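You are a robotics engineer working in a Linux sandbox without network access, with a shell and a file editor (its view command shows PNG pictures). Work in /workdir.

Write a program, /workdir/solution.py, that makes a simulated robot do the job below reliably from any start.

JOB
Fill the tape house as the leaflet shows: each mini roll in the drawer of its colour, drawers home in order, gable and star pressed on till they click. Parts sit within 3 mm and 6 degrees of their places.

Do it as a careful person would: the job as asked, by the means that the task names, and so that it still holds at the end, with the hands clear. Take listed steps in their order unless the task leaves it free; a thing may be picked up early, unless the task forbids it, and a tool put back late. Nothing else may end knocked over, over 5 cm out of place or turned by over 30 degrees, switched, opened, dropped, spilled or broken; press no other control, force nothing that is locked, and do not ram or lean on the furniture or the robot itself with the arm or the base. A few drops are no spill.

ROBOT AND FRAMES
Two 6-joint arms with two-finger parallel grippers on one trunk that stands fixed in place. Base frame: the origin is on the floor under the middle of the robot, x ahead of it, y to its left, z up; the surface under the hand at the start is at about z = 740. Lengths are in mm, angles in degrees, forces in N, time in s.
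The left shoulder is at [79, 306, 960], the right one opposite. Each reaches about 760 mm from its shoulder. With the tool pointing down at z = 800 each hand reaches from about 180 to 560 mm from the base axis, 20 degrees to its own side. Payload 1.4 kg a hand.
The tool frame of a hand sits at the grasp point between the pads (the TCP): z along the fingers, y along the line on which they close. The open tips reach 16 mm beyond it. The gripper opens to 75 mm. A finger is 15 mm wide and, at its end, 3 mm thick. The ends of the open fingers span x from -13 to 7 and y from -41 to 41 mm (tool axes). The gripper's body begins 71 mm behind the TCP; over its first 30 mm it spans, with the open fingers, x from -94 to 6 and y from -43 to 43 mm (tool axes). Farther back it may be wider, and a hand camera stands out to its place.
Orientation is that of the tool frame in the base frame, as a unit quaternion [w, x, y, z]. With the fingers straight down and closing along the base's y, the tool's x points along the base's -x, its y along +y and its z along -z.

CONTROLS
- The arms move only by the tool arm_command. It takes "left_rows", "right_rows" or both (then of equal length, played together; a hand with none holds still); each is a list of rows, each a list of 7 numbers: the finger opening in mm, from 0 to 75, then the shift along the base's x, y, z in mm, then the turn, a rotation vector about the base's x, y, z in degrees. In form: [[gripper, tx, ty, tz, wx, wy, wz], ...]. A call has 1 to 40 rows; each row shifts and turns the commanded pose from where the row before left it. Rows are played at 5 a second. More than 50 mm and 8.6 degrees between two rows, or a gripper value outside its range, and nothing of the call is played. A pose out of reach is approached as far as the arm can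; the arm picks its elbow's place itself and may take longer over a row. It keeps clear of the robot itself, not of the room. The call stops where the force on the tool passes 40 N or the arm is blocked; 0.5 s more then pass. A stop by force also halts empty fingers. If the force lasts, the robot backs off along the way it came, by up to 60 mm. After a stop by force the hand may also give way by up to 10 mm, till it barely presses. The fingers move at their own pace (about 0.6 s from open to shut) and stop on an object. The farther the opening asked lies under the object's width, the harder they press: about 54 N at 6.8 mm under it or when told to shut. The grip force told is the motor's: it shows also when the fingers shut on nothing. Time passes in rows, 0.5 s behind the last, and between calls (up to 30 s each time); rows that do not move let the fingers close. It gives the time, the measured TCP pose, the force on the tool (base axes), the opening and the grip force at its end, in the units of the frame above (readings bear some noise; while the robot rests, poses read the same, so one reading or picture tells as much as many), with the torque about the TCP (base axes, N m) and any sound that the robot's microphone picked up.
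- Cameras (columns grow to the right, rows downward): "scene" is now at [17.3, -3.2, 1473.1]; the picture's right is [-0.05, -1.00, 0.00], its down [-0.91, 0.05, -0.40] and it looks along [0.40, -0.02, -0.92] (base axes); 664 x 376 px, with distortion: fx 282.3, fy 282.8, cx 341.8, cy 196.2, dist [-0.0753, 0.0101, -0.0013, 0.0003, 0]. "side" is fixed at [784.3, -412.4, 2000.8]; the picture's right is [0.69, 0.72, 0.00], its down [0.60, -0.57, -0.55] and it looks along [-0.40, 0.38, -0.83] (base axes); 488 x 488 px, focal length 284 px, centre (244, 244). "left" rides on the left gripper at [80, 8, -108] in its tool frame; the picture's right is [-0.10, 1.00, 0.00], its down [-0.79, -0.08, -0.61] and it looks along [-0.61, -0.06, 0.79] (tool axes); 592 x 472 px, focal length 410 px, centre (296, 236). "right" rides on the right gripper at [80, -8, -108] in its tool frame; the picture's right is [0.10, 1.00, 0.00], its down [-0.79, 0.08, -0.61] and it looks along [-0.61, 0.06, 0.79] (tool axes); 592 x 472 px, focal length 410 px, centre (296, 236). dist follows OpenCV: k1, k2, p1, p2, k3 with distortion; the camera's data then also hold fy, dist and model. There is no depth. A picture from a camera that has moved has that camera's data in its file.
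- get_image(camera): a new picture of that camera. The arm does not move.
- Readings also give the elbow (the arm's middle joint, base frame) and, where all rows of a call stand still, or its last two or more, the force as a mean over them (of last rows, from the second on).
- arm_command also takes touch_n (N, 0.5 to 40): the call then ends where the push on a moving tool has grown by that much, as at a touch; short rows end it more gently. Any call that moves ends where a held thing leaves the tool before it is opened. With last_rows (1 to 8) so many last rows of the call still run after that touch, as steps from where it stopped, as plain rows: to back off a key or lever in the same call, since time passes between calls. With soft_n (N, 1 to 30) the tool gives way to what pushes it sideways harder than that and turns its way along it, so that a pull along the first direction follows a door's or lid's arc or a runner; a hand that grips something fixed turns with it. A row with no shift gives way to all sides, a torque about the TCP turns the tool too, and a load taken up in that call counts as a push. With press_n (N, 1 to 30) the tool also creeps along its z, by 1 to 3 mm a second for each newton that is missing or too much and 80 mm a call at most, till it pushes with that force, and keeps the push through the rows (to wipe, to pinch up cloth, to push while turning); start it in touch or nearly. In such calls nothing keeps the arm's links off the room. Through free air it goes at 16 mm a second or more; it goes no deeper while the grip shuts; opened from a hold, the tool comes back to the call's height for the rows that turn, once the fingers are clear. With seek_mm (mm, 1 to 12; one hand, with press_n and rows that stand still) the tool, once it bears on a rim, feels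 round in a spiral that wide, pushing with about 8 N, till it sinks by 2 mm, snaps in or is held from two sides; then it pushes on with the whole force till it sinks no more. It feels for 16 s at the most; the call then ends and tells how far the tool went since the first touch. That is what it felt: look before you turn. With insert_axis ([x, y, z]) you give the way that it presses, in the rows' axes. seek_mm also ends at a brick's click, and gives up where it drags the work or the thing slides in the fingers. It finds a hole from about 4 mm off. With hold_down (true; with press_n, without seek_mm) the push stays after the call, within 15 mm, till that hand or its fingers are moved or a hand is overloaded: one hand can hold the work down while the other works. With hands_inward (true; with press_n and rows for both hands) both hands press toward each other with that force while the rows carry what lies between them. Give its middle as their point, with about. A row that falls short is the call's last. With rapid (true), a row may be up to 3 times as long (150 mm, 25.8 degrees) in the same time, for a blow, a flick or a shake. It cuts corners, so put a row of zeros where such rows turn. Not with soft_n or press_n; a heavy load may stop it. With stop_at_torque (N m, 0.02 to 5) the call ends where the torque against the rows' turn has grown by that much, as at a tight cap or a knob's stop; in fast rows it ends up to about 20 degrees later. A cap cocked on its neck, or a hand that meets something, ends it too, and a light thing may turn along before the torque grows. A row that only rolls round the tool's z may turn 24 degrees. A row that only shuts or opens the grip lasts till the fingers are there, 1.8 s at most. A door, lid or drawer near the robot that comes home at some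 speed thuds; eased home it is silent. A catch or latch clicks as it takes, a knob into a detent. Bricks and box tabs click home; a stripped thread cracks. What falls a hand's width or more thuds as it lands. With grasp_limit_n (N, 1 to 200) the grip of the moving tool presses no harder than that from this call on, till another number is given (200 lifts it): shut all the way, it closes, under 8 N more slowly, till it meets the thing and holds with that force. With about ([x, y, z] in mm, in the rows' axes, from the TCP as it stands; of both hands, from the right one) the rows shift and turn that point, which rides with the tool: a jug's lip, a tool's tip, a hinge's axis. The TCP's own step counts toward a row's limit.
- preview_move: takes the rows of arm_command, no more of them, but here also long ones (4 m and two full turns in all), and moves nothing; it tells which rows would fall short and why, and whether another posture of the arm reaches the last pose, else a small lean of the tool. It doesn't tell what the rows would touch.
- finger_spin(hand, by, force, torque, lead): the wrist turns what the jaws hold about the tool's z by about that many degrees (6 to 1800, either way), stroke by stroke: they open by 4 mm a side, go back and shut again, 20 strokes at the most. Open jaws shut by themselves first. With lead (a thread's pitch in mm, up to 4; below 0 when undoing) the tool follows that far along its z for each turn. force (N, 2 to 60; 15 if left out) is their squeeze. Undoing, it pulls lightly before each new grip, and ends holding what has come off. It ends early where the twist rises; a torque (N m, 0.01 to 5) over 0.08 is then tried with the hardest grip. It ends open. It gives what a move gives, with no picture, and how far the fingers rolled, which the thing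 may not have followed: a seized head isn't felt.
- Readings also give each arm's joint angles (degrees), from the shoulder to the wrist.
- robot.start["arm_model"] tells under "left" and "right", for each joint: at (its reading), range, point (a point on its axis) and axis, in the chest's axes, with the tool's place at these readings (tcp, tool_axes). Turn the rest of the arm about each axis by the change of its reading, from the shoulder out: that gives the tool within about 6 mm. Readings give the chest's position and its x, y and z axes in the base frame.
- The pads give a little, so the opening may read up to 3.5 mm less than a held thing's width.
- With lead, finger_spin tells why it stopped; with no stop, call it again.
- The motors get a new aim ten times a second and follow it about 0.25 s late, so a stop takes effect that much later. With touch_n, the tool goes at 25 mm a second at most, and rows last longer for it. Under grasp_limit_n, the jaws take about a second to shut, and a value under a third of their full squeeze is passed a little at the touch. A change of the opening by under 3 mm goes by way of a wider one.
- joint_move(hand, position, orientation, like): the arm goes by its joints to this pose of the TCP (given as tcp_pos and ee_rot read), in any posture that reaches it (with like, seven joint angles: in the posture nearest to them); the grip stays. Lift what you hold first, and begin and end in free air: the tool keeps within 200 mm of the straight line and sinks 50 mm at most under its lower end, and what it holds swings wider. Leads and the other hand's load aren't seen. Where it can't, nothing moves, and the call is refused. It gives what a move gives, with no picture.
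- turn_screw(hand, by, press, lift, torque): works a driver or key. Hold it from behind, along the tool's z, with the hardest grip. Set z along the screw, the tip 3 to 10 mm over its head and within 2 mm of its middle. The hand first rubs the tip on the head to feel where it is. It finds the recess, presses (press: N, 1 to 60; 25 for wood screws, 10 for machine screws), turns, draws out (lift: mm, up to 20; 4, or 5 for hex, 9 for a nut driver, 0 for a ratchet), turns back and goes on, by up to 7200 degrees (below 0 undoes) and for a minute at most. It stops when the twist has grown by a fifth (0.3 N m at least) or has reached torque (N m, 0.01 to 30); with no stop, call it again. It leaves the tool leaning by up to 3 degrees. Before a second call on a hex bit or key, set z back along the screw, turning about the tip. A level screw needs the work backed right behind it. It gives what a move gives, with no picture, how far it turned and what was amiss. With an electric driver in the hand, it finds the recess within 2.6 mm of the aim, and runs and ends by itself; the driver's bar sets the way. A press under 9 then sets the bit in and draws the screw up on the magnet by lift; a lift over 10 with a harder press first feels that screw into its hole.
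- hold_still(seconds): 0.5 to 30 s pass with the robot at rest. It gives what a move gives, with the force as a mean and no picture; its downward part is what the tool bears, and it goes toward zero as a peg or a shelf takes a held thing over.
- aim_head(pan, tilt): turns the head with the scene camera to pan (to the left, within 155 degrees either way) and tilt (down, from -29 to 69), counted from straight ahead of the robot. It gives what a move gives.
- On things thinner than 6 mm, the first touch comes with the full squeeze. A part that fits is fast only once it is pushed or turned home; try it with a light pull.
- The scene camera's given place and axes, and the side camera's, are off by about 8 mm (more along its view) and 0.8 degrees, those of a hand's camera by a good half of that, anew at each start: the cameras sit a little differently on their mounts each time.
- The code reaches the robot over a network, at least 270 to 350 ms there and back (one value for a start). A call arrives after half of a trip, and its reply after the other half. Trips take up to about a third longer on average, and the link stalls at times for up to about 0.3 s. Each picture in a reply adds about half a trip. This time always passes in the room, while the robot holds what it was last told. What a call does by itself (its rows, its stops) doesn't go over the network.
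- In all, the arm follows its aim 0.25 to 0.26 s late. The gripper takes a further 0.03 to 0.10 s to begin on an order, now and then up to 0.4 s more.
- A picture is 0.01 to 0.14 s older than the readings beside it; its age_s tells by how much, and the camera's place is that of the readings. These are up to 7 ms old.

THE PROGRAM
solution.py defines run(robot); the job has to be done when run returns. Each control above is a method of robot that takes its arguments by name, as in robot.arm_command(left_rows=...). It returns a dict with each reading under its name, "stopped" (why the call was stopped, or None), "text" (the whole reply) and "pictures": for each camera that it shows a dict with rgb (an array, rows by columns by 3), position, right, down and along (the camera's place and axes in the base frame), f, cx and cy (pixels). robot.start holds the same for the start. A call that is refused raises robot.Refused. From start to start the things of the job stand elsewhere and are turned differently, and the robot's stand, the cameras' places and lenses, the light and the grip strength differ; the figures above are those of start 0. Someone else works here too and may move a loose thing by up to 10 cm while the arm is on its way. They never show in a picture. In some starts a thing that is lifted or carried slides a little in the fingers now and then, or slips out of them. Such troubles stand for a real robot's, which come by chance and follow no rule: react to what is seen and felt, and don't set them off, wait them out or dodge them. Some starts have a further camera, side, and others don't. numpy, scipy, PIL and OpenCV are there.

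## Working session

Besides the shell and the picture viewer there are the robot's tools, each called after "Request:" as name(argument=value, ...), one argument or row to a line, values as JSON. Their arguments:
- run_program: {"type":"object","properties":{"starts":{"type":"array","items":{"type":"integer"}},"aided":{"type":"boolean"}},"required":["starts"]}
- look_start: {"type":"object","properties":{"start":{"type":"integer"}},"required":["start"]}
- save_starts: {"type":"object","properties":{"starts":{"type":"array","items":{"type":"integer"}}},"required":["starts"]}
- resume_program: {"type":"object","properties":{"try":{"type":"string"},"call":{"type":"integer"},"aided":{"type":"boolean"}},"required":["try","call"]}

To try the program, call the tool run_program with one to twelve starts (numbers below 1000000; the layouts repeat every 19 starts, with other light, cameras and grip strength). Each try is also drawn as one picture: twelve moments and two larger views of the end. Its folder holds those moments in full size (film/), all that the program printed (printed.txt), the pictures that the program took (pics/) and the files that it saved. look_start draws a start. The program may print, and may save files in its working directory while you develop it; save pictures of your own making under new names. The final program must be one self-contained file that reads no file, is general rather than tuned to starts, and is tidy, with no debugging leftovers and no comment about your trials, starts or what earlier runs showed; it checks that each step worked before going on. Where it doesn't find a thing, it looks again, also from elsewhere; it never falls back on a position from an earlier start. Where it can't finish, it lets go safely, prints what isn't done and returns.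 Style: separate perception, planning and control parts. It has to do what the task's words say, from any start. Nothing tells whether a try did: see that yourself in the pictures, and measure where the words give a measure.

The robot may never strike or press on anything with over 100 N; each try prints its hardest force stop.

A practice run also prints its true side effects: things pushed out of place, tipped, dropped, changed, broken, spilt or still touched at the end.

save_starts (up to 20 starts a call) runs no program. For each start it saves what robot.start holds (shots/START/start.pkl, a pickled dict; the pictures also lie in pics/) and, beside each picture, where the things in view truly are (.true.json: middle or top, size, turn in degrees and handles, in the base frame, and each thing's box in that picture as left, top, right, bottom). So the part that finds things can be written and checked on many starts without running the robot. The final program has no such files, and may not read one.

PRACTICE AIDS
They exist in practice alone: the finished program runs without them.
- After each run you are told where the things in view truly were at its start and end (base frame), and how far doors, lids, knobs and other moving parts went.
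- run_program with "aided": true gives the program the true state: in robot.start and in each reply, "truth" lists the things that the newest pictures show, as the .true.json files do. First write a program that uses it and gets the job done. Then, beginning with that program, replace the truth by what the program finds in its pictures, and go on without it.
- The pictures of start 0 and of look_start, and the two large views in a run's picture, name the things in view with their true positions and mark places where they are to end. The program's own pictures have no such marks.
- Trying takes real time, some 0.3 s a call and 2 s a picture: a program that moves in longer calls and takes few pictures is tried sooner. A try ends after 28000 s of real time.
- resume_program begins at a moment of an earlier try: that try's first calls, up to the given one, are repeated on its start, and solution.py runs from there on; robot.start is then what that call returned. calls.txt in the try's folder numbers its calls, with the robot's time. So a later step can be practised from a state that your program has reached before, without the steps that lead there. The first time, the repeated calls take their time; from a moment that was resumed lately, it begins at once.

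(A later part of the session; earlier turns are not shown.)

```bash
cd /workdir/dev/src; cat 00* 10* 20* 30*
```

```text
"""Fill the tape house: rolls into drawers, drawers home in order, then the gable and the star."""

import contextlib
import functools
import itertools
import math
from typing import NamedTuple

import cv2
import numpy as np
from scipy.spatial import ConvexHull
from scipy.spatial.transform import Rotation

cv2.setNumThreads(1)
# =============================================================================
# Geometry. Poses are 4 x 4 matrices (or stacks of them), in mm and degrees.
# =============================================================================

def pose(position=(0, 0, 0), rotation=None):
    matrix = np.eye(4)
    matrix[:3, 3] = position
    if rotation is not None:
        matrix[:3, :3] = rotation
    return matrix


def identities(shape):
    matrix = np.zeros((*shape, 4, 4))
    matrix[...] = np.eye(4)
    return matrix


def shift(x=0.0, y=0.0, z=0.0):
    matrix = identities(np.broadcast(x, y, z).shape)
    matrix[..., 0, 3], matrix[..., 1, 3], matrix[..., 2, 3] = x, y, z
    return matrix


def turn(axis, angle):
    """A turn about the axis "x", "y" or "z"."""
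    i, j = {"x": (1, 2), "y": (2, 0), "z": (0, 1)}[axis]
    angle = np.radians(angle)
    matrix = identities(angle.shape)
    matrix[..., i, i] = matrix[..., j, j] = np.cos(angle)
    matrix[..., j, i] = np.sin(angle)
    matrix[..., i, j] = -matrix[..., j, i]
    return matrix


def upright(x, y, z, yaw):
    return shift(x, y, z) @ turn("z", yaw)


def yaw_of(matrix):
    return np.degrees(np.arctan2(matrix[..., 1, 0] - matrix[..., 0, 1], matrix[..., 0, 0] + matrix[..., 1, 1]))


def lean_of(matrix):
    return np.degrees(np.arccos(matrix[..., 2, 2].clip(-1, 1)))


def levelled(matrix):
    return upright(*matrix[:3, 3], yaw_of(matrix))


def wrap(angle, period=360.0):
    return (angle + period / 2) % period - period / 2


def inverse(matrix):
    result = identities(matrix.shape[:-2])
    result[..., :3, :3] = matrix[..., :3, :3].swapaxes(-1, -2)
    result[..., :3, 3:] = -result[..., :3, :3] @ matrix[..., :3, 3:]
    return result


def carry(matrix, points):
    """Points moved by a pose, or by each pose of a stack."""
    moved = np.asarray(points, float) @ matrix[..., :3, :3].swapaxes(-1, -2)
    return moved + (matrix[:3, 3] if matrix.ndim == 2 else matrix[..., None, :3, 3])


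def from_step(step):
    """The pose of a shift (three numbers) and a rotation vector (three more)."""
    return pose(step[:3], cv2.Rodrigues(np.radians(np.asarray(step[3:], float)))[0])


def turn_vector(rotation):
    return Rotation.from_matrix(rotation).as_rotvec(degrees=True)


def to_step(matrix):
    return np.r_[matrix[:3, 3], turn_vector(matrix[:3, :3])]


def step_map(matrix):
    """Restates small steps made in the frame of a pose as steps in the frame around it."""
    rotation = matrix[:3, :3]
    result = np.zeros((6, 6))
    result[:3, :3] = result[3:, 3:] = rotation
    result[:3, 3:] = np.radians(np.cross(matrix[:3, 3], rotation.T).T)
    return result


def between(start, end, count):
    """Poses on the straight way from start to end, both included."""
    shares = np.linspace(0, 1, count + 1)[:, None]
    poses = identities([count + 1])
    swing = turn_vector(end[:3, :3] @ start[:3, :3].T)
    poses[:, :3, :3] = Rotation.from_rotvec(shares * swing, degrees=True).as_matrix() @ start[:3, :3]
    poses[:, :3, 3] = start[:3, 3] + shares * (end[:3, 3] - start[:3, 3])
    return poses


def gap(a, b):
    """Level distance between the origins of poses."""
    return np.linalg.norm(a[..., :2, 3] - b[..., :2, 3], axis=-1)


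def grid(*axes):
    """One flat array for each axis; together they run through all combinations."""
    return [values.ravel() for values in np.meshgrid(*axes, indexing="ij")]


def box(x, y, z):
    return np.array(grid(x, y, z), float).T


def prism(outline, axis, ends):
    """The corners of a convex outline drawn out along an axis (0, 1 or 2)."""
    return np.vstack([np.insert(np.array(outline, float), axis, end, axis=1) for end in ends])


def circle(radius, count, centre=(0, 0)):
    angles = np.arange(count) * 2 * np.pi / count
    return np.c_[np.cos(angles), np.sin(angles)] * radius + centre


def stroke(start, end, spacing):
    """Evenly spaced points on a straight line, with its direction."""
    start, span = np.array(start, float), np.subtract(end, start)
    length = np.linalg.norm(span)
    count = max(1, round(length / spacing))
    return start + np.outer((np.arange(count) + 0.5) / count, span), np.tile(span / length, (count, 1))


def outline_strokes(outline, axis, level, spacing):
    corners = prism(outline, axis, [level])
    return [stroke(a, b, spacing) for a, b in zip(corners, np.roll(corners, 1, axis=0))]


def ring_stroke(radius, centre, axis, level, count):
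    return (prism(circle(radius, count, centre), axis, [level]),
            prism(circle(1, count)[:, ::-1] * (-1, 1), axis, [0]))


def oblong(first, second):
    """The outline of a rectangle, given its extent along two axes."""
    return [(first[0], second[0]), (first[1], second[0]), (first[1], second[1]), (first[0], second[1])]


class Solids:
    """A union of convex solids, each given by its corners."""

    def __init__(self, corners):
        self.corners = corners
        self.hulls = [ConvexHull(c) for c in corners]
        self.faces = [h.equations[np.unique(h.equations.round(3) + 0.0, axis=0, return_index=True)[1]]
                      for h in self.hulls]
        most = max(len(f) for f in self.faces)
        self.planes = np.array([np.vstack([f] + [f[:1]] * (most - len(f))) for f in self.faces])
        every = np.vstack(corners)
        self.bounds = np.array([every.min(axis=0), every.max(axis=0)])
        self.centre = self.bounds.mean(axis=0)
        self.radius = np.linalg.norm(every - self.centre, axis=1).max()

    def heights(self, points):
        flat = self.planes.reshape(-1, 4)
        return (flat[:, :3] @ points.T + flat[:, 3:]).reshape(*self.planes.shape[:2], len(points))

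    def distance(self, points):
        """A lower bound of each point's distance; below zero inside."""
        return self.heights(points).max(axis=1).min(axis=0)

    def hides(self, points, eye, skin=0.15):
        """Whether the line of sight from each point to the eye passes through a solid."""
        start = self.heights(points) + skin
        slope = self.heights(eye[None]) + skin - start
        slope[np.abs(slope) < 1e-9] = 1e-9
        crossing = -start / slope
        enter = np.where(slope < 0, crossing, 0.0).max(axis=1).clip(0.0)
        leave = np.where(slope > 0, crossing, 1.0).min(axis=1).clip(None, 1.0)
        return (enter < leave).any(axis=0)

    def creases(self, spacing):
        """Points on the true edges of the union, with the edges' directions."""
        points, directions = [], []
        around = circle(0.25, 24) @ turn("z", 4.0)[:2, :2]
        for corners, faces in zip(self.corners, self.faces):
            on = np.abs(corners @ faces[:, :3].T + faces[:, 3]) < 0.01
            for i, j in itertools.combinations(range(len(corners)), 2):
                shared = faces[on[i] & on[j], :3]
                if len(shared) != 2 or shared[0] @ shared[1] > 0.9:
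                    continue
                spots, along = stroke(corners[i], corners[j], spacing)
                ring = around @ np.array([shared[0], np.cross(along[0], shared[0])])
                filled = self.distance((spots[:, None] + ring).reshape(-1, 3)) < 0
                filled = filled.reshape(len(spots), -1).mean(axis=1)
                keep = (np.abs(filled - 0.5) > 0.06) & (filled < 0.94)
                points.append(spots[keep])
                directions.append(along[keep])
        points, directions = np.vstack(points), np.vstack(directions)
        single = np.unique(points.round(1), axis=0, return_index=True)[1]
        return points[single], directions[single]

    def surface(self, spacing):
        """All corners, and points spread over the faces about that far apart."""
        points = []
        for corners, hull in zip(self.corners, self.hulls):
            for a, b, c in corners[hull.simplices]:
                steps = int(2 * np.linalg.norm([a - b, b - c, c - a], axis=1).max() / spacing) + 2
                u, v = grid(np.linspace(0, 1, steps), np.linspace(0, 1, steps))
                inside = u + v < 1.001
                points.append(a + np.outer(u[inside], b - a) + np.outer(v[inside], c - a))
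        points = np.vstack(points)
        points = points[self.distance(points) > -0.1]
        single = np.unique((points / spacing).round(), axis=0, return_index=True)[1]
        return np.vstack([points[single], *self.corners])


class Shape:
    """A rigid thing: solids that hide, lines that show, its bulk, and spots that bear its colour."""

    def __init__(self, solids, spacing=None, rounded=(), lines=(), bulk=None, paint=None):
        self.solids = Solids([*solids, *rounded])
        lines = [*lines, *([Solids(solids).creases(spacing)] if spacing else [])]
        self.points, self.directions = (np.vstack(part) for part in zip(*lines))
        self.bulk = Solids(bulk) if bulk else self.solids
        self.skin = self.bulk.surface(max(7.0, self.bulk.radius / 9))
        self.paint = paint
# =============================================================================
# The kit and the hand. A part's x runs from its front to its back; z = 0 is its foot.
# =============================================================================

TABLE = 740.0
TABLE_AREA = np.array([(180.0, -800.0), (900.0, 800.0)])
RIM_WIDTH = 12.0
MAX_OPENING = 75.0

# The leaflet's order: the upper row from left to right, then the lower row.
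COLOURS = ("red", "white", "green", "yellow", "blue", "orange", "purple", "pink")
# Their full tints, as log(red / green) and log(green / blue).
TINTS = np.array([(0.95, 0.10), (0.06, 0.08), (-0.44, 0.58), (0.24, 1.03),
                  (-0.27, -0.49), (0.6, 0.74), (0.34, -0.54), (0.55, -0.12)])
CUBBY_PITCH = 53.65
CUBBIES = {colour: shift(24.3, CUBBY_PITCH * (1.5 - k % 4), 53.65 if k < 4 else 22.1)
           for k, colour in enumerate(COLOURS)}
ROLL_SEAT = shift(z=4.5)
GABLE_SEAT = shift(28.0, 0.0, 93.3)
STAR_SEAT = shift(z=70.0)
GABLE_IN_HOLDER = shift(z=16.0)
STAR_IN_BLOCK = shift(z=18.0)


def roll_shape():
    rings = ((17.5, 15.0, 32), (17.5, 0.7, 32), (13.2, 15.0, 16), (10.85, 15.0, 24))
    return Shape([], rounded=[prism(circle(17.5, 16), 2, (0, 15))],
                 lines=[ring_stroke(radius, (0, 0), 2, level, count) for radius, level, count in rings],
                 paint=prism(circle(17.5, 16), 2, (2.5, 7.5, 12.5)))


def drawer_shape():
    outer, inner, height = (-24, 24), (-21, 21), (0, 26)
    walls = [box((-24, -21), outer, height), box((21, 24), outer, height), box(inner, (-24, -21), height),
             box(inner, (21, 24), height), box(inner, inner, (0, 4.5))]
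    knob = [prism(circle(5.4, 12, (0, 13)), 0, (-35.8, -29.3)), prism(circle(3.5, 6, (0, 13)), 0, (-29.3, -24))]
    across = (-15, -8, 8, 15)
    return Shape(walls, 4.3, knob, [ring_stroke(5.5, (0, 13), 0, x, 12) for x in (-35.8, -29.3)],
                 bulk=[box(outer, outer, height), box((-36, -24), (-5.5, 5.5), (7.5, 18.5))],
                 paint=np.vstack([box(across, (-24, -21, 21, 24), (17, 22)), box((-24, -21, 21, 24), across, (17, 22)),
                                  box(across, across, [4.5])]))


def house_shape():
    sides = [-109.3, *(CUBBY_PITCH * k + edge for k in (-1.5, -0.5, 0.5, 1.5) for edge in (-24.8, 24.8)), 109.3]
    base, top = box((-1, 84.3), (-114.5, 114.5), (0, 22.1)), box((0, 56), (-114.7, 114.7), (81.3, 93.3))
    walls = [box((0, 48.4), sides[k:k + 2], (22.1, 81.3)) for k in range(0, 10, 2)]
    back, shelf = box((48.4, 52.4), (-109.3, 109.3), (22.1, 81.3)), box((0, 48.4), sides[1::7], (49.6, 53.65))
    holes = [ring_stroke(4.1, (28, y), 2, 93.3, 12) for y in (-60, 60)]
    band = outline_strokes(oblong((-108.9, 108.9), (2.8, 18.4)), 0, -1.0, 6.3)
    return Shape([base, top, back, shelf, *walls], 6.3, lines=holes + band,
                 bulk=[base, top, box((0, 52.4), (-109.3, 109.3), (22, 82))])


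def gable_shape():
    board = prism([(-112.5, 0), (112.5, 0), (112.5, 6), (11, 70), (-11, 70), (-112.5, 6)], 0, (-8, 8))
    marks = [*outline_strokes([(-99, 3.7), (99, 3.7), (0, 66.7)], 0, -8.0, 6.3),
             *outline_strokes(oblong((-2.65, 2.65), (-5.25, 5.25)), 2, 70.0, 2.1),
             ring_stroke(16.0, (0, 29.6), 0, -8.0, 20)]
    return Shape([board], 6.3, lines=marks)


def star_shape():
    angles = np.radians(36 * np.arange(10))
    outline = np.c_[np.sin(angles), np.cos(angles)] * np.tile([[24.0], [11.4]], (5, 1)) + (0, 33)
    rays = [prism([outline[k - 1], outline[k], outline[k + 1], (0, 33)], 0, (-6, 6)) for k in range(0, 10, 2)]
    return Shape([*rays, box((-6, 6), (-6.5, 6.5), (0, 33))], 2.7, paint=box((-6, 6), (-6, 0, 6), (28, 33, 38)))


def leaflet_shape():
    sheet = [(0, -210, 0), (0, 210, 0), (148.5, 210, 257), (148.5, -210, 257)]
    return Shape([np.array([*sheet, (150, -210, 0), (150, 210, 0)], float)],
                 lines=[stroke(sheet[k - 1], sheet[k], 7.0) for k in (0, 1, 2)])


def finger_shape(side):
    """One finger, with its pad in the plane y = 0."""
    profile = ((16, -4.5, 1.5), (3, -17, 3.85), (-11, -27, 6.35), (-50, -55, 22.5), (-62, -64, 23))
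    sections = [box((back, 7), (0, side * thickness), [z]) for z, back, thickness in profile]
    outer = [(7, side * thickness, z) for z, _, thickness in profile]
    lines = [stroke(outer[0], outer[2], 1.5), stroke(outer[2], outer[3], 2.0),
             stroke((7, 0.4 * side, 16), (7, 1.1 * side, 16), 0.15)]
    return Shape([np.vstack(sections[:3]), np.vstack(sections[2:])], lines=lines)


def joined(*parts):
    """Shapes, each with its shift, as one shape."""
    return Shape([carry(place, corners) for shape, place in parts for corners in shape.solids.corners],
                 lines=[(carry(place, shape.points), shape.directions) for shape, place in parts])


ROLL, DRAWER, HOUSE, GABLE, STAR = roll_shape(), drawer_shape(), house_shape(), gable_shape(), star_shape()
HOLDER = Shape([box((-30, 30), (-125, 125), (0, 16))], 6.3)
BLOCK = Shape([box((-25, 25), (-30, 30), (0, 18))], 3.1)
FULL_HOLDER = joined((HOLDER, np.eye(4)), (GABLE, GABLE_IN_HOLDER))
FULL_BLOCK = joined((BLOCK, np.eye(4)), (STAR, STAR_IN_BLOCK))
STANDS = {FULL_HOLDER: (HOLDER, GABLE, GABLE_IN_HOLDER), FULL_BLOCK: (BLOCK, STAR, STAR_IN_BLOCK)}
LEAFLET = leaflet_shape()
SMALL = (ROLL, DRAWER)
NOUNS = {ROLL: "roll", DRAWER: "drawer", HOUSE: "house", GABLE: "gable", STAR: "star", HOLDER: "gable's rest",
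         BLOCK: "star's block", LEAFLET: "leaflet"}
FINGERS = {side: finger_shape(side) for side in (1, -1)}
PALM = Shape([box((-70, 8), (-58, 58), (-100, -58))], 20.0)


def hand_parts(tool, opening):
    """The shapes of a gripper, each with its pose."""
    return [(PALM, tool), *((FINGERS[side], tool @ shift(y=side * opening / 2)) for side in FINGERS)]
# =============================================================================
# Kinematics: the arm as drawn, and as it truly stands
# =============================================================================

JOINT_LOW = np.array([-148.0, -88.0, 17.0, -88.0, 2.0, -118.0])
JOINT_HIGH = np.array([173.0, 118.0, 175.0, 88.0, 178.0, 118.0])
UPPER_ARM, FOREARM, WRIST_LINK = 264.0, np.array([-60.0, 245.0]), 74.0
FLANGE_TO_TOOL = shift(44.0, 0.0, 166.3)
LINK_MASSES = ((1.47, (0, 0, 130)), (0.98, (-50, 0, 125)), (0.47, (-35, 0, 55)), (0.4, (0, 0, 10)),
               (0.55, (0, 0, 75)))
FINGERS_DOWN = turn("y", 180.0)


def pointing(yaw, tilt, roll=0.0):
    """The tool pointing down, tilted toward the direction yaw and rolled about its own z."""
    return turn("z", yaw) @ turn("y", np.negative(tilt)) @ turn("z", roll) @ FINGERS_DOWN


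class Chain:
    """One arm's links. Side is +1 for the left arm and -1 for the right, its mirror image."""

    def __init__(self, side, chest):
        self.side = side
        self.shoulder = np.add(chest, (60.0, 300.0 * side, 0.0))
        mirror = np.diag([1.0, side, 1.0, 1.0])
        self.mount = mirror @ from_step([79.7, 7.8, -107.9, -28.44, -31.38, 91.77]) @ np.diag([side, 1.0, 1.0, 1.0])

    def frames(self, joints):
        """The frames of the six joints and of the tool."""
        q = np.moveaxis(joints, -1, 0)
        links = (pose(self.shoulder) @ turn("z", -self.side * q[0]),
                 shift(20.0) @ turn("y", q[1]),
                 shift(z=UPPER_ARM) @ turn("y", q[2]),
                 shift(FOREARM[0], 0.0, FOREARM[1]) @ turn("y", q[3]),
                 shift(z=WRIST_LINK) @ turn("x", self.side * (90 - q[4])),
                 turn("z", -self.side * q[5]),
                 FLANGE_TO_TOOL)
        return list(itertools.accumulate(links, np.matmul))

    def tool(self, joints):
        return self.frames(joints)[-1]

    def axes(self, frames):
        """The directions about which the joints' angles grow."""
        signs = (-self.side, 1, 1, 1, -self.side, -self.side)
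        return [sign * frame[..., :3, k] for frame, sign, k in zip(frames, signs, (2, 1, 1, 1, 0, 2))]

    def twists(self, frames):
        """The step about the origin that a degree of each joint gives, as six columns."""
        axes = np.array(self.axes(frames))
        return np.c_[np.radians(np.cross([frame[:3, 3] for frame in frames[:6]], axes)), axes].T

    def loads(self, joints):
        """The torque (N m) that the arm's own weight puts on each joint."""
        frames = self.frames(joints)
        axes = self.axes(frames)
        loads, moment, mass = np.zeros(np.shape(joints)), 0.0, 0.0
        for k in range(5, 0, -1):
            link_mass, centre = LINK_MASSES[k - 1]
            mass += link_mass
            moment = moment + link_mass * (frames[k] @ (*centre, 1.0))[..., :3]
            lever = moment - mass * frames[k][..., :3, 3]
            loads[..., k] = 9.81e-3 * (lever[..., 0] * axes[k][..., 1] - lever[..., 1] * axes[k][..., 0])
        return loads

    def solve(self, tool):
        """The joint angles for tool poses; not a number where the arm is too short."""
        wrist = (tool @ inverse(FLANGE_TO_TOOL))[..., :3, 3] - self.shoulder
        azimuth = np.degrees(np.arctan2(wrist[..., 1], wrist[..., 0]))
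        hand = turn("z", -azimuth) @ tool @ FINGERS_DOWN
        pitch = np.arctan2(hand[..., 0, 2], hand[..., 2, 2])
        sway = np.degrees(np.arcsin(-hand[..., 1, 2].clip(-1, 1)))
        roll = np.degrees(np.arctan2(hand[..., 1, 0], hand[..., 1, 1]))
        out = np.hypot(wrist[..., 0], wrist[..., 1]) - 20.0 + WRIST_LINK * np.sin(pitch)
        up = wrist[..., 2] + WRIST_LINK * np.cos(pitch)
        forearm = np.linalg.norm(FOREARM)
        cosine = (out ** 2 + up ** 2 - UPPER_ARM ** 2 - forearm ** 2) / (2 * UPPER_ARM * forearm)
        bend = np.arccos(np.where(np.abs(cosine) <= 1, cosine, np.nan))
        lift = np.arctan2(out, up) - np.arctan2(forearm * np.sin(bend), UPPER_ARM + forearm * np.cos(bend))
        elbow = bend - np.arctan2(*FOREARM)
        return np.stack([-self.side * azimuth, np.degrees(lift), np.degrees(elbow),
                         np.degrees(pitch - lift - elbow) + 180, 90 + self.side * sway, self.side * roll], axis=-1)

    def sharpen(self, joints, position):
        """Coarsely read joint angles, corrected by the finer reading of the tool's position."""
        frames = self.frames(joints)
        rates = (step_map(pose(-frames[-1][:3, 3])) @ self.twists(frames))[:3]
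        miss = position - frames[-1][:3, 3]
        return joints + rates.T @ np.linalg.solve(rates @ rates.T + 2.0 * np.eye(3), miss)


def slack(joints):
    """How many degrees are left to the nearest joint limit."""
    return np.nan_to_num(np.minimum(joints - JOINT_LOW, JOINT_HIGH - joints).min(axis=-1), nan=-90.0)


class ArmModel:
    """Where a hand truly is, given its motors' readings and the faults estimated so far."""

    OFFSETS, FLEX, BASE, MOUNT, WANDER = (slice(k, k + 6) for k in range(0, 30, 6))
    EXPECTED = np.r_[np.zeros(6), 0, 0.05, 0.2, 0.35, 0.8, 0, 0, 0, 0, 0, -0.8, 0, np.zeros(12)]
    WANDER_SPREAD = np.array([0.5, 0.5, 0.5, 0.08, 0.08, 0.08])
    SPREAD = np.r_[1.5, 1.5, 2, 3, 2, 2.5, 0.01, 0.05, 0.15, 0.4, 0.6, 0.01, 10, 10, 10, 0.4, 0.8, 0.1,
                   2.5, 2.5, 5, 0.5, 0.5, 0.5, WANDER_SPREAD]
    BACKLASH = np.array([0.14, 0.04, 0.02, 0.02, 0.06, 0.05])

    def __init__(self, name, chest, estimate):
        self.name = name
        self.chain = Chain(1 if name == "left" else -1, chest)
        self.estimate = estimate
        self.slot = estimate.add(self.EXPECTED, self.SPREAD)
        self.joints = None
        self.heading = np.zeros(6)
        self.travelled = 0.0
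        self.opening = MAX_OPENING
        self.known = None, None

    def read(self, joints, opening):
        if self.joints is not None:
            self.heading = (self.heading + (joints - self.joints) / self.BACKLASH).clip(-1, 1)
            self.travelled += np.linalg.norm(joints - self.joints)
        self.joints, self.opening = joints, max(0.0, opening)

    @property
    def faults(self):
        return self.estimate.mean[self.slot]

    @property
    def base(self):
        return pose(self.chain.shoulder) @ from_step(self.faults[self.BASE]) @ pose(-self.chain.shoulder)

    def bending(self, joints):
        return self.faults[self.OFFSETS] + self.faults[self.FLEX] * self.chain.loads(joints)

    def frames(self, joints, heading=0.0):
        base = self.base
        frames = [base @ f for f in self.chain.frames(joints + self.bending(joints) - self.BACKLASH * heading)]
        frames[-1] = frames[-1] @ from_step(self.faults[self.WANDER])
        return frames

    def solve(self, tool):
        """The readings at which the tool truly has these poses, backlash aside."""
        true = self.chain.solve(inverse(self.base) @ tool @ inverse(from_step(self.faults[self.WANDER])))
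        return true - self.bending(true - self.bending(true))

    @property
    def pose(self):
        state = self.joints.tobytes(), self.faults.tobytes()
        if state != self.known[0]:
            self.known = state, self.frames(self.joints, self.heading)[-1]
        return self.known[1]

    @property
    def mount(self):
        return self.chain.mount @ from_step(self.faults[self.MOUNT])

    @property
    def camera(self):
        return self.pose @ self.mount

    def rates(self):
        """The tool's step about the origin for a unit of each unknown."""
        frames = self.frames(self.joints, self.heading)
        twists = self.chain.twists(frames)
        block = np.hstack([twists, twists * self.chain.loads(self.joints), step_map(pose(self.chain.shoulder)),
                           np.zeros((6, 6)), step_map(frames[-1])])
        return self.estimate.columns(self.slot, block)

    def mount_rates(self):
        """The same for the camera, as far as it does not move with the tool."""
        return self.estimate.columns(self.slot[self.MOUNT], step_map(self.camera))

    def forget_wander(self):
        """What the model leaves unexplained fades as the arm moves on."""
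        kept = 0.9 * math.exp(-self.travelled / 40)
        self.estimate.fade(self.slot[self.WANDER], kept, self.WANDER_SPREAD * math.sqrt(1 - kept ** 2))
        self.travelled = 0.0
```

```bash
cd /workdir/dev/src; cat 40* 45*
```

```text
# =============================================================================
# Perception: edges in a hand camera's picture, matched with the shapes
# =============================================================================

def edge_grain(slope_x, slope_y):
    """How clearly edges run in which direction, as vectors at twice their normals' angle."""
    xx, yy, xy = (np.einsum("ijk,ijk->ij", a, b)
                  for a, b in ((slope_x, slope_x), (slope_y, slope_y), (slope_x, slope_y)))
    strength = xx + yy + CLEAR_EDGE ** 2
    return np.dstack([(xx - yy) / strength, 2 * xy / strength])


def blurred(image, width):
    return cv2.GaussianBlur(image, (0, 0), width)


def doubled(normals):
    return np.c_[normals[:, 0] ** 2 - normals[:, 1] ** 2, 2 * normals[:, 0] * normals[:, 1]]


def slopes(image):
    return cv2.Scharr(image, -1, 1, 0, scale=1 / 32), cv2.Scharr(image, -1, 0, 1, scale=1 / 32)


CLEAR_EDGE = 0.03
EDGE_NOISE = 1.2
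TONE_MIX = np.array([[0.4, 0.45, 0.15], [1.0, -1.0, 0.0], [-0.5, -0.5, 1.0]], np.float32)


class Picture:
    """A hand camera's picture. Poses given to it are in the camera's frame."""

    def __init__(self, data):
        self.rgb = np.ascontiguousarray(data["rgb"])
        self.focal = data["f"]
        self.centre = np.array([data["cx"], data["cy"]]) - 0.5
        self.size = np.array(self.rgb.shape[1::-1])
        self.tone = cv2.transform(cv2.log(blurred(self.rgb.astype(np.float32), 0.7) + 20), TONE_MIX)
        self.slopes = slopes(self.tone)

    def grains(self):
        """The edge grain, blurred much and little."""
        grain = edge_grain(*self.slopes)
        return blurred(grain, 2.0), blurred(grain, 0.6)

    def pixels(self, points):
        return points[..., :2] / np.maximum(points[..., 2:], 1.0) * self.focal + self.centre

    def at(self, image, pixels):
        return cv2.remap(image, pixels[None].astype(np.float32), None, cv2.INTER_LINEAR)[0]

    def sees(self, points, screens):
        """Which points lie in the picture, behind none of the screens (shapes with poses)."""
        pixels = self.pixels(points)
        seen = (points[:, 2] > 20) & (pixels > 3).all(axis=1) & (pixels < self.size - 4).all(axis=1)
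        for shape, place in screens:
            centre = carry(place, shape.solids.centre)
            share = (points @ centre / (points ** 2).sum(axis=1)).clip(0, 1)
            near = seen & (np.linalg.norm(points * share[:, None] - centre, axis=1) < shape.solids.radius)
            if near.any():
                back = inverse(place)
                seen[near] = ~shape.solids.hides(carry(back, points[near]), back[:3, 3])
        return seen

    def lines(self, points, directions):
        """For edge points: their pixels, their normals, and how much of their length shows."""
        pixels = self.pixels(points)
        along = self.pixels(points + 0.1 * directions) - pixels
        length = np.linalg.norm(along, axis=1) + 1e-9
        return pixels, np.c_[-along[:, 1], along[:, 0]] / length[:, None], 10 * length * points[:, 2] / self.focal

    def edge_offsets(self, pixels, normals, reach):
        """The way along each normal to the likeliest edge, and that edge's clarity from 0 to 1."""
        steps = np.linspace(-reach - 1, reach + 1, 4 * math.ceil(reach) + 5)
        spots = (pixels[:, None] + steps[:, None] * normals[:, None]).astype(np.float32)
        slope_x, slope_y = (cv2.remap(s, spots, None, cv2.INTER_CUBIC) for s in self.slopes)
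        nx, ny = normals.T[:, :, None, None].astype(np.float32)
        across = np.sqrt(((slope_x * nx + slope_y * ny) ** 2).sum(axis=2))
        along = np.sqrt(((slope_y * nx - slope_x * ny) ** 2).sum(axis=2))[:, 1:-1]
        middle = across[:, 1:-1]
        peak = (middle >= across[:, :-2]) & (middle > across[:, 2:]) & (middle > 1.5 * along)
        clarity = peak * middle ** 2 / (middle ** 2 + (0.7 * CLEAR_EDGE) ** 2)
        rows = np.arange(len(pixels))
        best = (clarity * np.exp(-0.5 * (steps[1:-1] / (0.6 * reach)) ** 2)).argmax(axis=1)
        before, top, after = (across[rows, best + k] for k in range(3))
        refinement = ((after - before) / np.maximum(2 * top - before - after, 1e-9)).clip(-1, 1)
        return steps[best + 1] + refinement * (steps[1] - steps[0]) / 2, clarity[rows, best]

    def contrast(self, channel, high, low, hidden):
        """For each row of point pairs, how plainly a channel is higher at the one than at the other."""
        values, clear = [], True
        for points in (high, low):
            pixels = self.pixels(points).astype(np.float32)
            values.append(cv2.remap(channel, pixels, None, cv2.INTER_LINEAR))
            clear &= (cv2.remap(1 - hidden, pixels, None, cv2.INTER_NEAREST) > 0) & (points[..., 2] > 50)
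        return (clear * (((values[0] - values[1]) / 0.25).clip(0, 1) - 0.4)).sum(axis=1)

    def silhouettes(self, screens, grow):
        mask = np.zeros(self.rgb.shape[:2], np.uint8)
        for shape, place in screens:
            for corners in shape.bulk.corners:
                points = carry(place, corners)
                if (points[:, 2] > 5).all():
                    cv2.fillConvexPoly(mask, cv2.convexHull(self.pixels(points).astype(np.int32)), 1)
        return cv2.dilate(mask, np.ones((2 * grow + 1,) * 2, np.uint8))


class Sighting:
    """A shape fitted to a picture's edges, starting from a guess with a 6 x 6 spread.

    Support is the share of its edges that were found; balance is the same for its worst direction.
    """

    def __init__(self, picture, shape, guess, spread, screens):
        self.picture, self.shape, self.screens = picture, shape, screens
        self.guess = self.pose = guess
        self.spread = spread + 1e-6 * np.eye(6)
        self.information, self.pull = np.zeros((6, 6)), np.zeros(6)
        self.weights = np.zeros(0)
        self.support = self.evidence = self.balance = 0.0
        self.distance = np.linalg.norm(carry(guess, shape.solids.centre))
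        self.coarseness = max(1.0, 0.4 * picture.focal / self.distance)
        self.find_shown()
        if len(self.shown) >= 16:
            self.search()
            self.refine()

    def project(self, chosen):
        points = carry(self.pose, self.shape.points[chosen])
        return points, *self.picture.lines(points, self.shape.directions[chosen] @ self.pose[:3, :3].T)

    def find_shown(self):
        """Notes which edge points show, and what share they are of those that face the camera."""
        points, _, _, length = self.project(slice(None))
        facing = (length > 0.25) & ~self.shape.solids.hides(self.shape.points, inverse(self.pose)[:3, 3])
        self.shown = np.flatnonzero(facing)[self.picture.sees(points[facing], self.screens)]
        self.share = len(self.shown) / max(1, facing.sum())

    def rates(self, chosen, points, normals):
        """Pixels along each normal for a unit step of the shape in its own frame."""
        slope = np.c_[normals, -(normals * points[:, :2]).sum(axis=1) / points[:, 2]]
        slope = slope * self.picture.focal / points[:, 2:] @ self.pose[:3, :3]
        return np.c_[slope, np.radians(np.cross(self.shape.points[chosen], slope))]

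    def search(self):
        """Tries poses all over the spread, where that is wider than an edge's reach."""
        chosen = self.shown[::max(1, len(self.shown) // 90)]
        points, pixels, normals, _ = self.project(chosen)
        root = np.linalg.cholesky(self.spread)
        moves = np.stack([self.rates(chosen, points, np.tile(axis, (len(chosen), 1))) @ root for axis in np.eye(2)], 1)
        width = np.sqrt((moves ** 2).sum(axis=(1, 2)).mean())
        if width < 1.2:
            return
        dice = np.random.default_rng(0)
        tries = np.vstack([np.zeros(6), 1.3 * dice.normal(size=(int(min(4000, 150 + 40 * width ** 2)), 6))])
        moves, pixels, wanted = (np.float32(a) for a in (moves.reshape(-1, 6).T, pixels, doubled(normals).ravel()))
        coarse, fine = self.picture.grains
        for grain, scatter in ((coarse, 0.5), (coarse, 0.3), (fine, 0.2), (fine, 0.1), (fine, 0.0)):
            spots = pixels + (np.float32(tries) @ moves).reshape(len(tries), -1, 2)
            fits = cv2.remap(grain, spots, None, cv2.INTER_LINEAR).reshape(len(tries), -1) @ wanted / len(chosen)
            best = tries[np.argsort(0.002 * (tries ** 2).sum(axis=1) - fits)[:12]]
            tries = np.vstack([best, np.repeat(best, 20, axis=0) + scatter * dice.normal(size=(240, 6))])
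        self.pose = self.pose @ from_step(root @ best[0])

    def refine(self):
        stiffness = np.linalg.inv(self.spread)
        coarseness = self.coarseness
        for reach in (3.5, 3.0, 2.5, 2.0, 2.0):
            if reach in (3.5, 2.5):
                self.find_shown()
                if len(self.shown) < 16:
                    self.support = self.evidence = 0.0
                    return
            points, pixels, normals, _ = self.project(self.shown)
            offsets, clarity = self.picture.edge_offsets(pixels, normals, reach * coarseness)
            self.weights = clarity / (1 + (offsets / (0.5 * reach * coarseness)) ** 2) ** 2
            rates = self.rates(self.shown, points, normals) / coarseness
            self.information = rates.T @ (rates * self.weights[:, None])
            self.pull = rates.T @ (self.weights * offsets / coarseness)
            strayed = to_step(inverse(self.guess) @ self.pose)
            step = np.linalg.solve(self.information + stiffness, self.pull - stiffness @ strayed)
            self.pose = self.pose @ from_step(step)
            self.pull -= self.information @ step
        self.support, self.evidence = self.weights.mean(), self.weights.sum()
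        possible = rates[:, :2].T @ rates[:, :2] + 0.1 * np.eye(2)
        self.balance = np.linalg.eigvals(np.linalg.solve(possible, self.information[:2, :2])).real.min()

    def measurement(self, guess):
        """As a linear measurement of the step from a guess: its rates, its value and its noise."""
        values, vectors = np.linalg.eigh(self.information)
        roots, vectors = np.sqrt(values[values > 1e-3]), vectors[:, values > 1e-3].T
        rates = roots[:, None] * vectors
        value = rates @ to_step(inverse(guess) @ self.pose) + vectors @ self.pull / roots
        floor = np.repeat([0.15, 10.0 / self.shape.solids.radius], 3)
        return rates, value, EDGE_NOISE ** 2 * np.eye(len(roots)) + rates * floor ** 2 @ rates.T

    def knob_votes(self):
        """How well a drawer's knob shows on each of its four sides, from the present front on."""
        votes = np.zeros(4)
        knob = DRAWER.points[:, 0] < -25
        for k, place in enumerate(self.pose @ turn("z", 90.0 * np.arange(4))):
            points = carry(place, DRAWER.points[knob])
            pixels, normals, length = self.picture.lines(points, DRAWER.directions[knob] @ place[:3, :3].T)
            shown = self.picture.sees(points, [*self.screens, (DRAWER, place)]) & (length > 0.25)
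            if shown.sum() > 3:
                offsets, clarity = self.picture.edge_offsets(pixels[shown], normals[shown], 2 * self.coarseness)
                votes[k] = (clarity / (1 + (offsets / self.coarseness) ** 2) ** 2 - 0.25).sum()
        return votes

    def colour(self):
        """The middling colour of the shape's painted spots, if enough of them show."""
        points = carry(self.pose, self.shape.paint)
        points = points[self.picture.sees(points, [*self.screens, (self.shape, self.pose)])]
        if len(points) < 5:
            return None
        return np.median(np.log(self.picture.at(self.picture.rgb, self.picture.pixels(points)) + 8.0), axis=0)


class Finder:
    """Finds where a shape may stand, by the level outline that it has at one height."""

    def __init__(self, shape, level, symmetry, cell, yaw_step, least_score, most):
        self.shape, self.level, self.symmetry, self.cell = shape, level, symmetry, cell
        self.least_score, self.most = least_score, most
        self.yaws = np.arange(0.0, symmetry, yaw_step) if symmetry else np.zeros(1)
        flat = (np.abs(shape.points[:, 2] - level) < 0.5) & (np.abs(shape.directions[:, 2]) < 0.1)
        self.middle = shift(*(shape.points[flat].min(axis=0) + shape.points[flat].max(axis=0))[:2] / 2)
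        self.points, self.directions = carry(inverse(self.middle), shape.points[flat]), shape.directions[flat]
        self.reach = math.ceil(np.linalg.norm(self.points[:, :2], axis=1).max() / cell)

    def plan_view(self, picture, camera, hidden):
        """The edge grain as seen from above at the outline's height, and that view's corner."""
        corner = camera[:2, 3] + 0.35 * SIGHT * camera[:2, 2] / np.linalg.norm(camera[:2, 2]) - 0.7 * SIGHT
        size = (round(1.4 * SIGHT / self.cell),) * 2
        plane = inverse(camera)[:3] @ [[self.cell, 0, corner[0]], [0, self.cell, corner[1]],
                                       [0, 0, TABLE + self.level], [0, 0, 1]]
        lens = np.array([[picture.focal, 0, picture.centre[0]], [0, picture.focal, picture.centre[1]], [0, 0, 1]])
        tone = blurred(picture.tone, 0.35 * self.cell)
        tone, clear = (cv2.warpPerspective(image, lens @ plane, size, flags=cv2.INTER_LINEAR | cv2.WARP_INVERSE_MAP)
                       for image in (tone, 1 - hidden))
        columns, rows = np.arange(size[0]), np.arange(size[1])[:, None]
        depth = plane[2, 0] * columns + plane[2, 1] * rows + plane[2, 2]
        clear = cv2.erode(clear, np.ones((5, 5), np.uint8)) * ((depth > 60) & (depth < SIGHT))
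        return blurred(edge_grain(*(slope * clear[..., None] for slope in slopes(tone))), 0.9), corner

    def candidates(self, picture, camera, hidden):
        """Likely poses on the table, the best first."""
        grain, corner = self.plan_view(picture, camera, hidden)
        grain = cv2.copyMakeBorder(grain, *[self.reach] * 4, cv2.BORDER_CONSTANT).transpose(2, 0, 1).copy()
        height, width = np.subtract(grain.shape[1:], 2 * self.reach)
        scores = []
        for yaw in self.yaws:
            spin = turn("z", yaw)
            cells = np.rint(carry(spin, self.points)[:, :2] / self.cell).astype(int) + self.reach
            stencil = np.zeros((2, 2 * self.reach + 1, 2 * self.reach + 1), np.float32)
            np.add.at(stencil.transpose(2, 1, 0), tuple(cells.T), -doubled(carry(spin, self.directions)) / len(cells))
            scores.append(sum(cv2.matchTemplate(g, s, cv2.TM_CCORR) for g, s in zip(grain, stencil)))
        best = np.max(scores, axis=0)
        rows, columns = np.nonzero((best == cv2.dilate(best, np.ones((9, 9)))) & (best > self.least_score))
        found = []
        for k in np.argsort(-best[rows, columns]):
            spot = corner + self.cell * np.array([columns[k], rows[k]])
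            if (spot > TABLE_AREA[0]).all() and (spot < TABLE_AREA[1]).all():
                yaw = self.yaws[np.argmax([score[rows[k], columns[k]] for score in scores])]
                found.append(upright(*spot, TABLE, yaw) @ inverse(self.middle))
        return found[:self.most]

    def twins(self, place):
        """The poses that share an outline with this one."""
        turns = np.arange(0.0, 360.0, self.symmetry or 360)
        return place @ self.middle @ turn("z", turns) @ inverse(self.middle)


class LeafletFinder(Finder):
    """The leaflet's lower edge tells its heading, and its bright sides tell its place along that edge."""

    def candidates(self, picture, camera, hidden):
        places = [twin for place in super().candidates(picture, camera, hidden) for twin in self.twins(place)
                  if abs(yaw_of(twin)) < 40 and twin[0, 3] > 550]
        if not places:
            return []
        places = np.concatenate([place @ shift(y=np.arange(-240.0, 240.0, 3.0)) for place in places])
        sides = self.shape.points[(self.shape.points[:, 2] > 0) & (self.shape.points[:, 2] < 200)]
        inner, outer = (carry(inverse(camera) @ places, sides * (1, scale, 1)) for scale in (0.98, 1.02))
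        scores = picture.contrast(picture.tone[..., 0], inner, outer, hidden)
        return [places[scores.argmax()]] if scores.max() > 4 else []


def find_rim(picture, camera, hidden, side):
    """The table's wooden rim on the left (+1) or right (-1): how plain it is, its y at x = 0, and its slope."""
    offsets, slants = (values[:, None] for values in grid(np.arange(380.0, 950.0, 3.0), np.arange(-0.16, 0.17, 0.02)))
    x = np.arange(200.0, 850.0, 16.0)
    line = np.stack(np.broadcast_arrays(x, side * offsets + slants * (x - 500), TABLE), axis=-1)
    table, rim = (carry(inverse(camera), line + (0, side * beside, 0)) for beside in (-7.0, 6.0))
    scores = picture.contrast(picture.tone[..., 2], table, rim, hidden)
    inner = np.flatnonzero(scores >= min(scores.max(), max(4.0, 0.7 * scores.max())))
    inner = inner[offsets[inner, 0] < offsets[inner, 0].min() + 20]
    best = inner[scores[inner].argmax()]
    return scores[best], side * offsets[best, 0] - 500 * slants[best, 0], slants[best, 0]


SIGHT = 600.0
FINDERS = {ROLL: Finder(ROLL, 15.0, 0, 2.0, 0, 0.4, 7), DRAWER: Finder(DRAWER, 26.0, 90, 2.0, 10.0, 0.3, 7),
           HOUSE: Finder(HOUSE, 93.3, 180, 4.0, 4.0, 0.12, 8),
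           FULL_HOLDER: Finder(FULL_HOLDER, 16.0, 180, 4.0, 4.0, 0.14, 3),
           FULL_BLOCK: Finder(FULL_BLOCK, 18.0, 180, 2.5, 10.0, 0.14, 4),
           HOLDER: Finder(HOLDER, 16.0, 180, 4.0, 4.0, 0.14, 3), BLOCK: Finder(BLOCK, 18.0, 180, 2.5, 10.0, 0.2, 4),
           LEAFLET: LeafletFinder(LEAFLET, 0.0, 180, 5.0, 3.0, 0.14, 4)}
# =============================================================================
# Perception: one estimate of the arms' faults and of where all things are
# =============================================================================

class Estimate:
    """A Gaussian belief about all unknown numbers. A slot is the index array of some of them."""

    def __init__(self):
        self.mean, self.spread = np.zeros(0), np.zeros((0, 0))

    def add(self, mean, deviations):
        slot = len(self.mean) + np.arange(len(mean))
        self.mean = np.r_[self.mean, mean]
        self.spread = np.pad(self.spread, (0, len(mean)))
        self.loosen(slot, deviations)
        return slot

    def loosen(self, slot, deviations):
        self.spread[slot, slot] += np.square(deviations)

    def fade(self, slot, kept, deviations):
        self.mean[slot] *= kept
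        self.spread[slot] *= kept
        self.spread[:, slot] *= kept
        self.loosen(slot, deviations)

    def columns(self, slot, block):
        rates = np.zeros((len(block), len(self.mean)))
        rates[:, slot] = block
        return rates

    def doubt(self, rates):
        return rates @ self.spread @ rates.T

    def surprise(self, rates, miss, noise):
        return miss @ np.linalg.solve(self.doubt(rates) + noise, miss)

    def absorb(self, rates, miss, noise):
        shared = rates @ self.spread
        gain = np.linalg.solve(shared @ rates.T + noise, shared).T
        self.mean += gain @ miss
        self.spread -= gain @ shared
        self.spread = (self.spread + self.spread.T) / 2


def sliding(level, yaw):
    """The deviations of a thing that may have slid over the table."""
    return np.array([level, level, 0.0, 0.0, 0.0, yaw])


def floating(way, angle):
    """The deviations of a thing that may have moved in any way."""
    return np.repeat([way, angle], 3).astype(float)


class Thing:
    """Something that stands on the table, or whose bearer is another thing or an arm."""

    def __init__(self, shape, estimate, slot):
        self.shape, self.estimate, self.slot = shape, estimate, slot
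        self.name = None
        self.play = sliding(4.0, 4.0)
        self.bearer, self.seat = None, np.eye(4)
        self.tints, self.knob_votes = [], np.zeros(4)
        self.sighting = None
        self.seen = self.missed = 0

    def __str__(self):
        return f"{self.colour} {NOUNS[self.shape]}" if self.shape in SMALL else NOUNS[self.shape]

    def put(self, bearer, seat, deviations, play=None):
        """Gives it a new bearer. Its play is how it may move there unnoticed."""
        self.bearer, self.seat = bearer, seat
        self.play = sliding(4.0, 4.0) if play is None else play
        self.estimate.fade(self.slot, 0.0, self.apparent(deviations))

    def put_on_table(self, place, deviations):
        self.put(None, upright(*place[:2, 3], TABLE, yaw_of(place)), deviations)

    def loosen(self, deviations):
        self.estimate.loosen(self.slot, self.apparent(deviations))

    def apparent(self, deviations):
        """A roll's turn about its axis does not show."""
        return deviations * (1, 1, 1, 1, 1, self.shape is not ROLL)

    def spin(self, angle):
        """Renames the sides of a thing that looks the same when turned by this angle."""
        spun = turn("z", angle)
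        change = step_map(inverse(spun))
        self.seat = self.seat @ spun
        self.estimate.mean[self.slot] = change @ self.estimate.mean[self.slot]
        self.estimate.spread[self.slot] = change @ self.estimate.spread[self.slot]
        self.estimate.spread[:, self.slot] = self.estimate.spread[:, self.slot] @ change.T
        self.knob_votes = np.roll(self.knob_votes, -round(angle / 90))

    @property
    def place(self):
        """The pose in the bearer's frame."""
        return self.seat @ from_step(self.estimate.mean[self.slot])

    @property
    def pose(self):
        return self.bearer.pose @ self.place if self.bearer else self.place

    @property
    def root(self):
        """What it moves with: itself, a thing on the table or an arm."""
        return self.bearer.root if isinstance(self.bearer, Thing) else self.bearer or self

    @property
    def colour(self):
        """The nearest colour, however pale it shows."""
        if self.name in COLOURS or not self.tints:
            return self.name if self.shape in SMALL else None
        tint = np.median(self.tints, axis=0)
        fullness = (TINTS @ tint / (TINTS ** 2).sum(axis=1)).clip(0.45, 1.05)
        return COLOURS[np.linalg.norm(tint - fullness[:, None] * TINTS, axis=1).argmin()]

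    def rates(self):
        own = self.estimate.columns(self.slot, step_map(self.pose))
        return own + self.bearer.rates() if self.bearer else own
```

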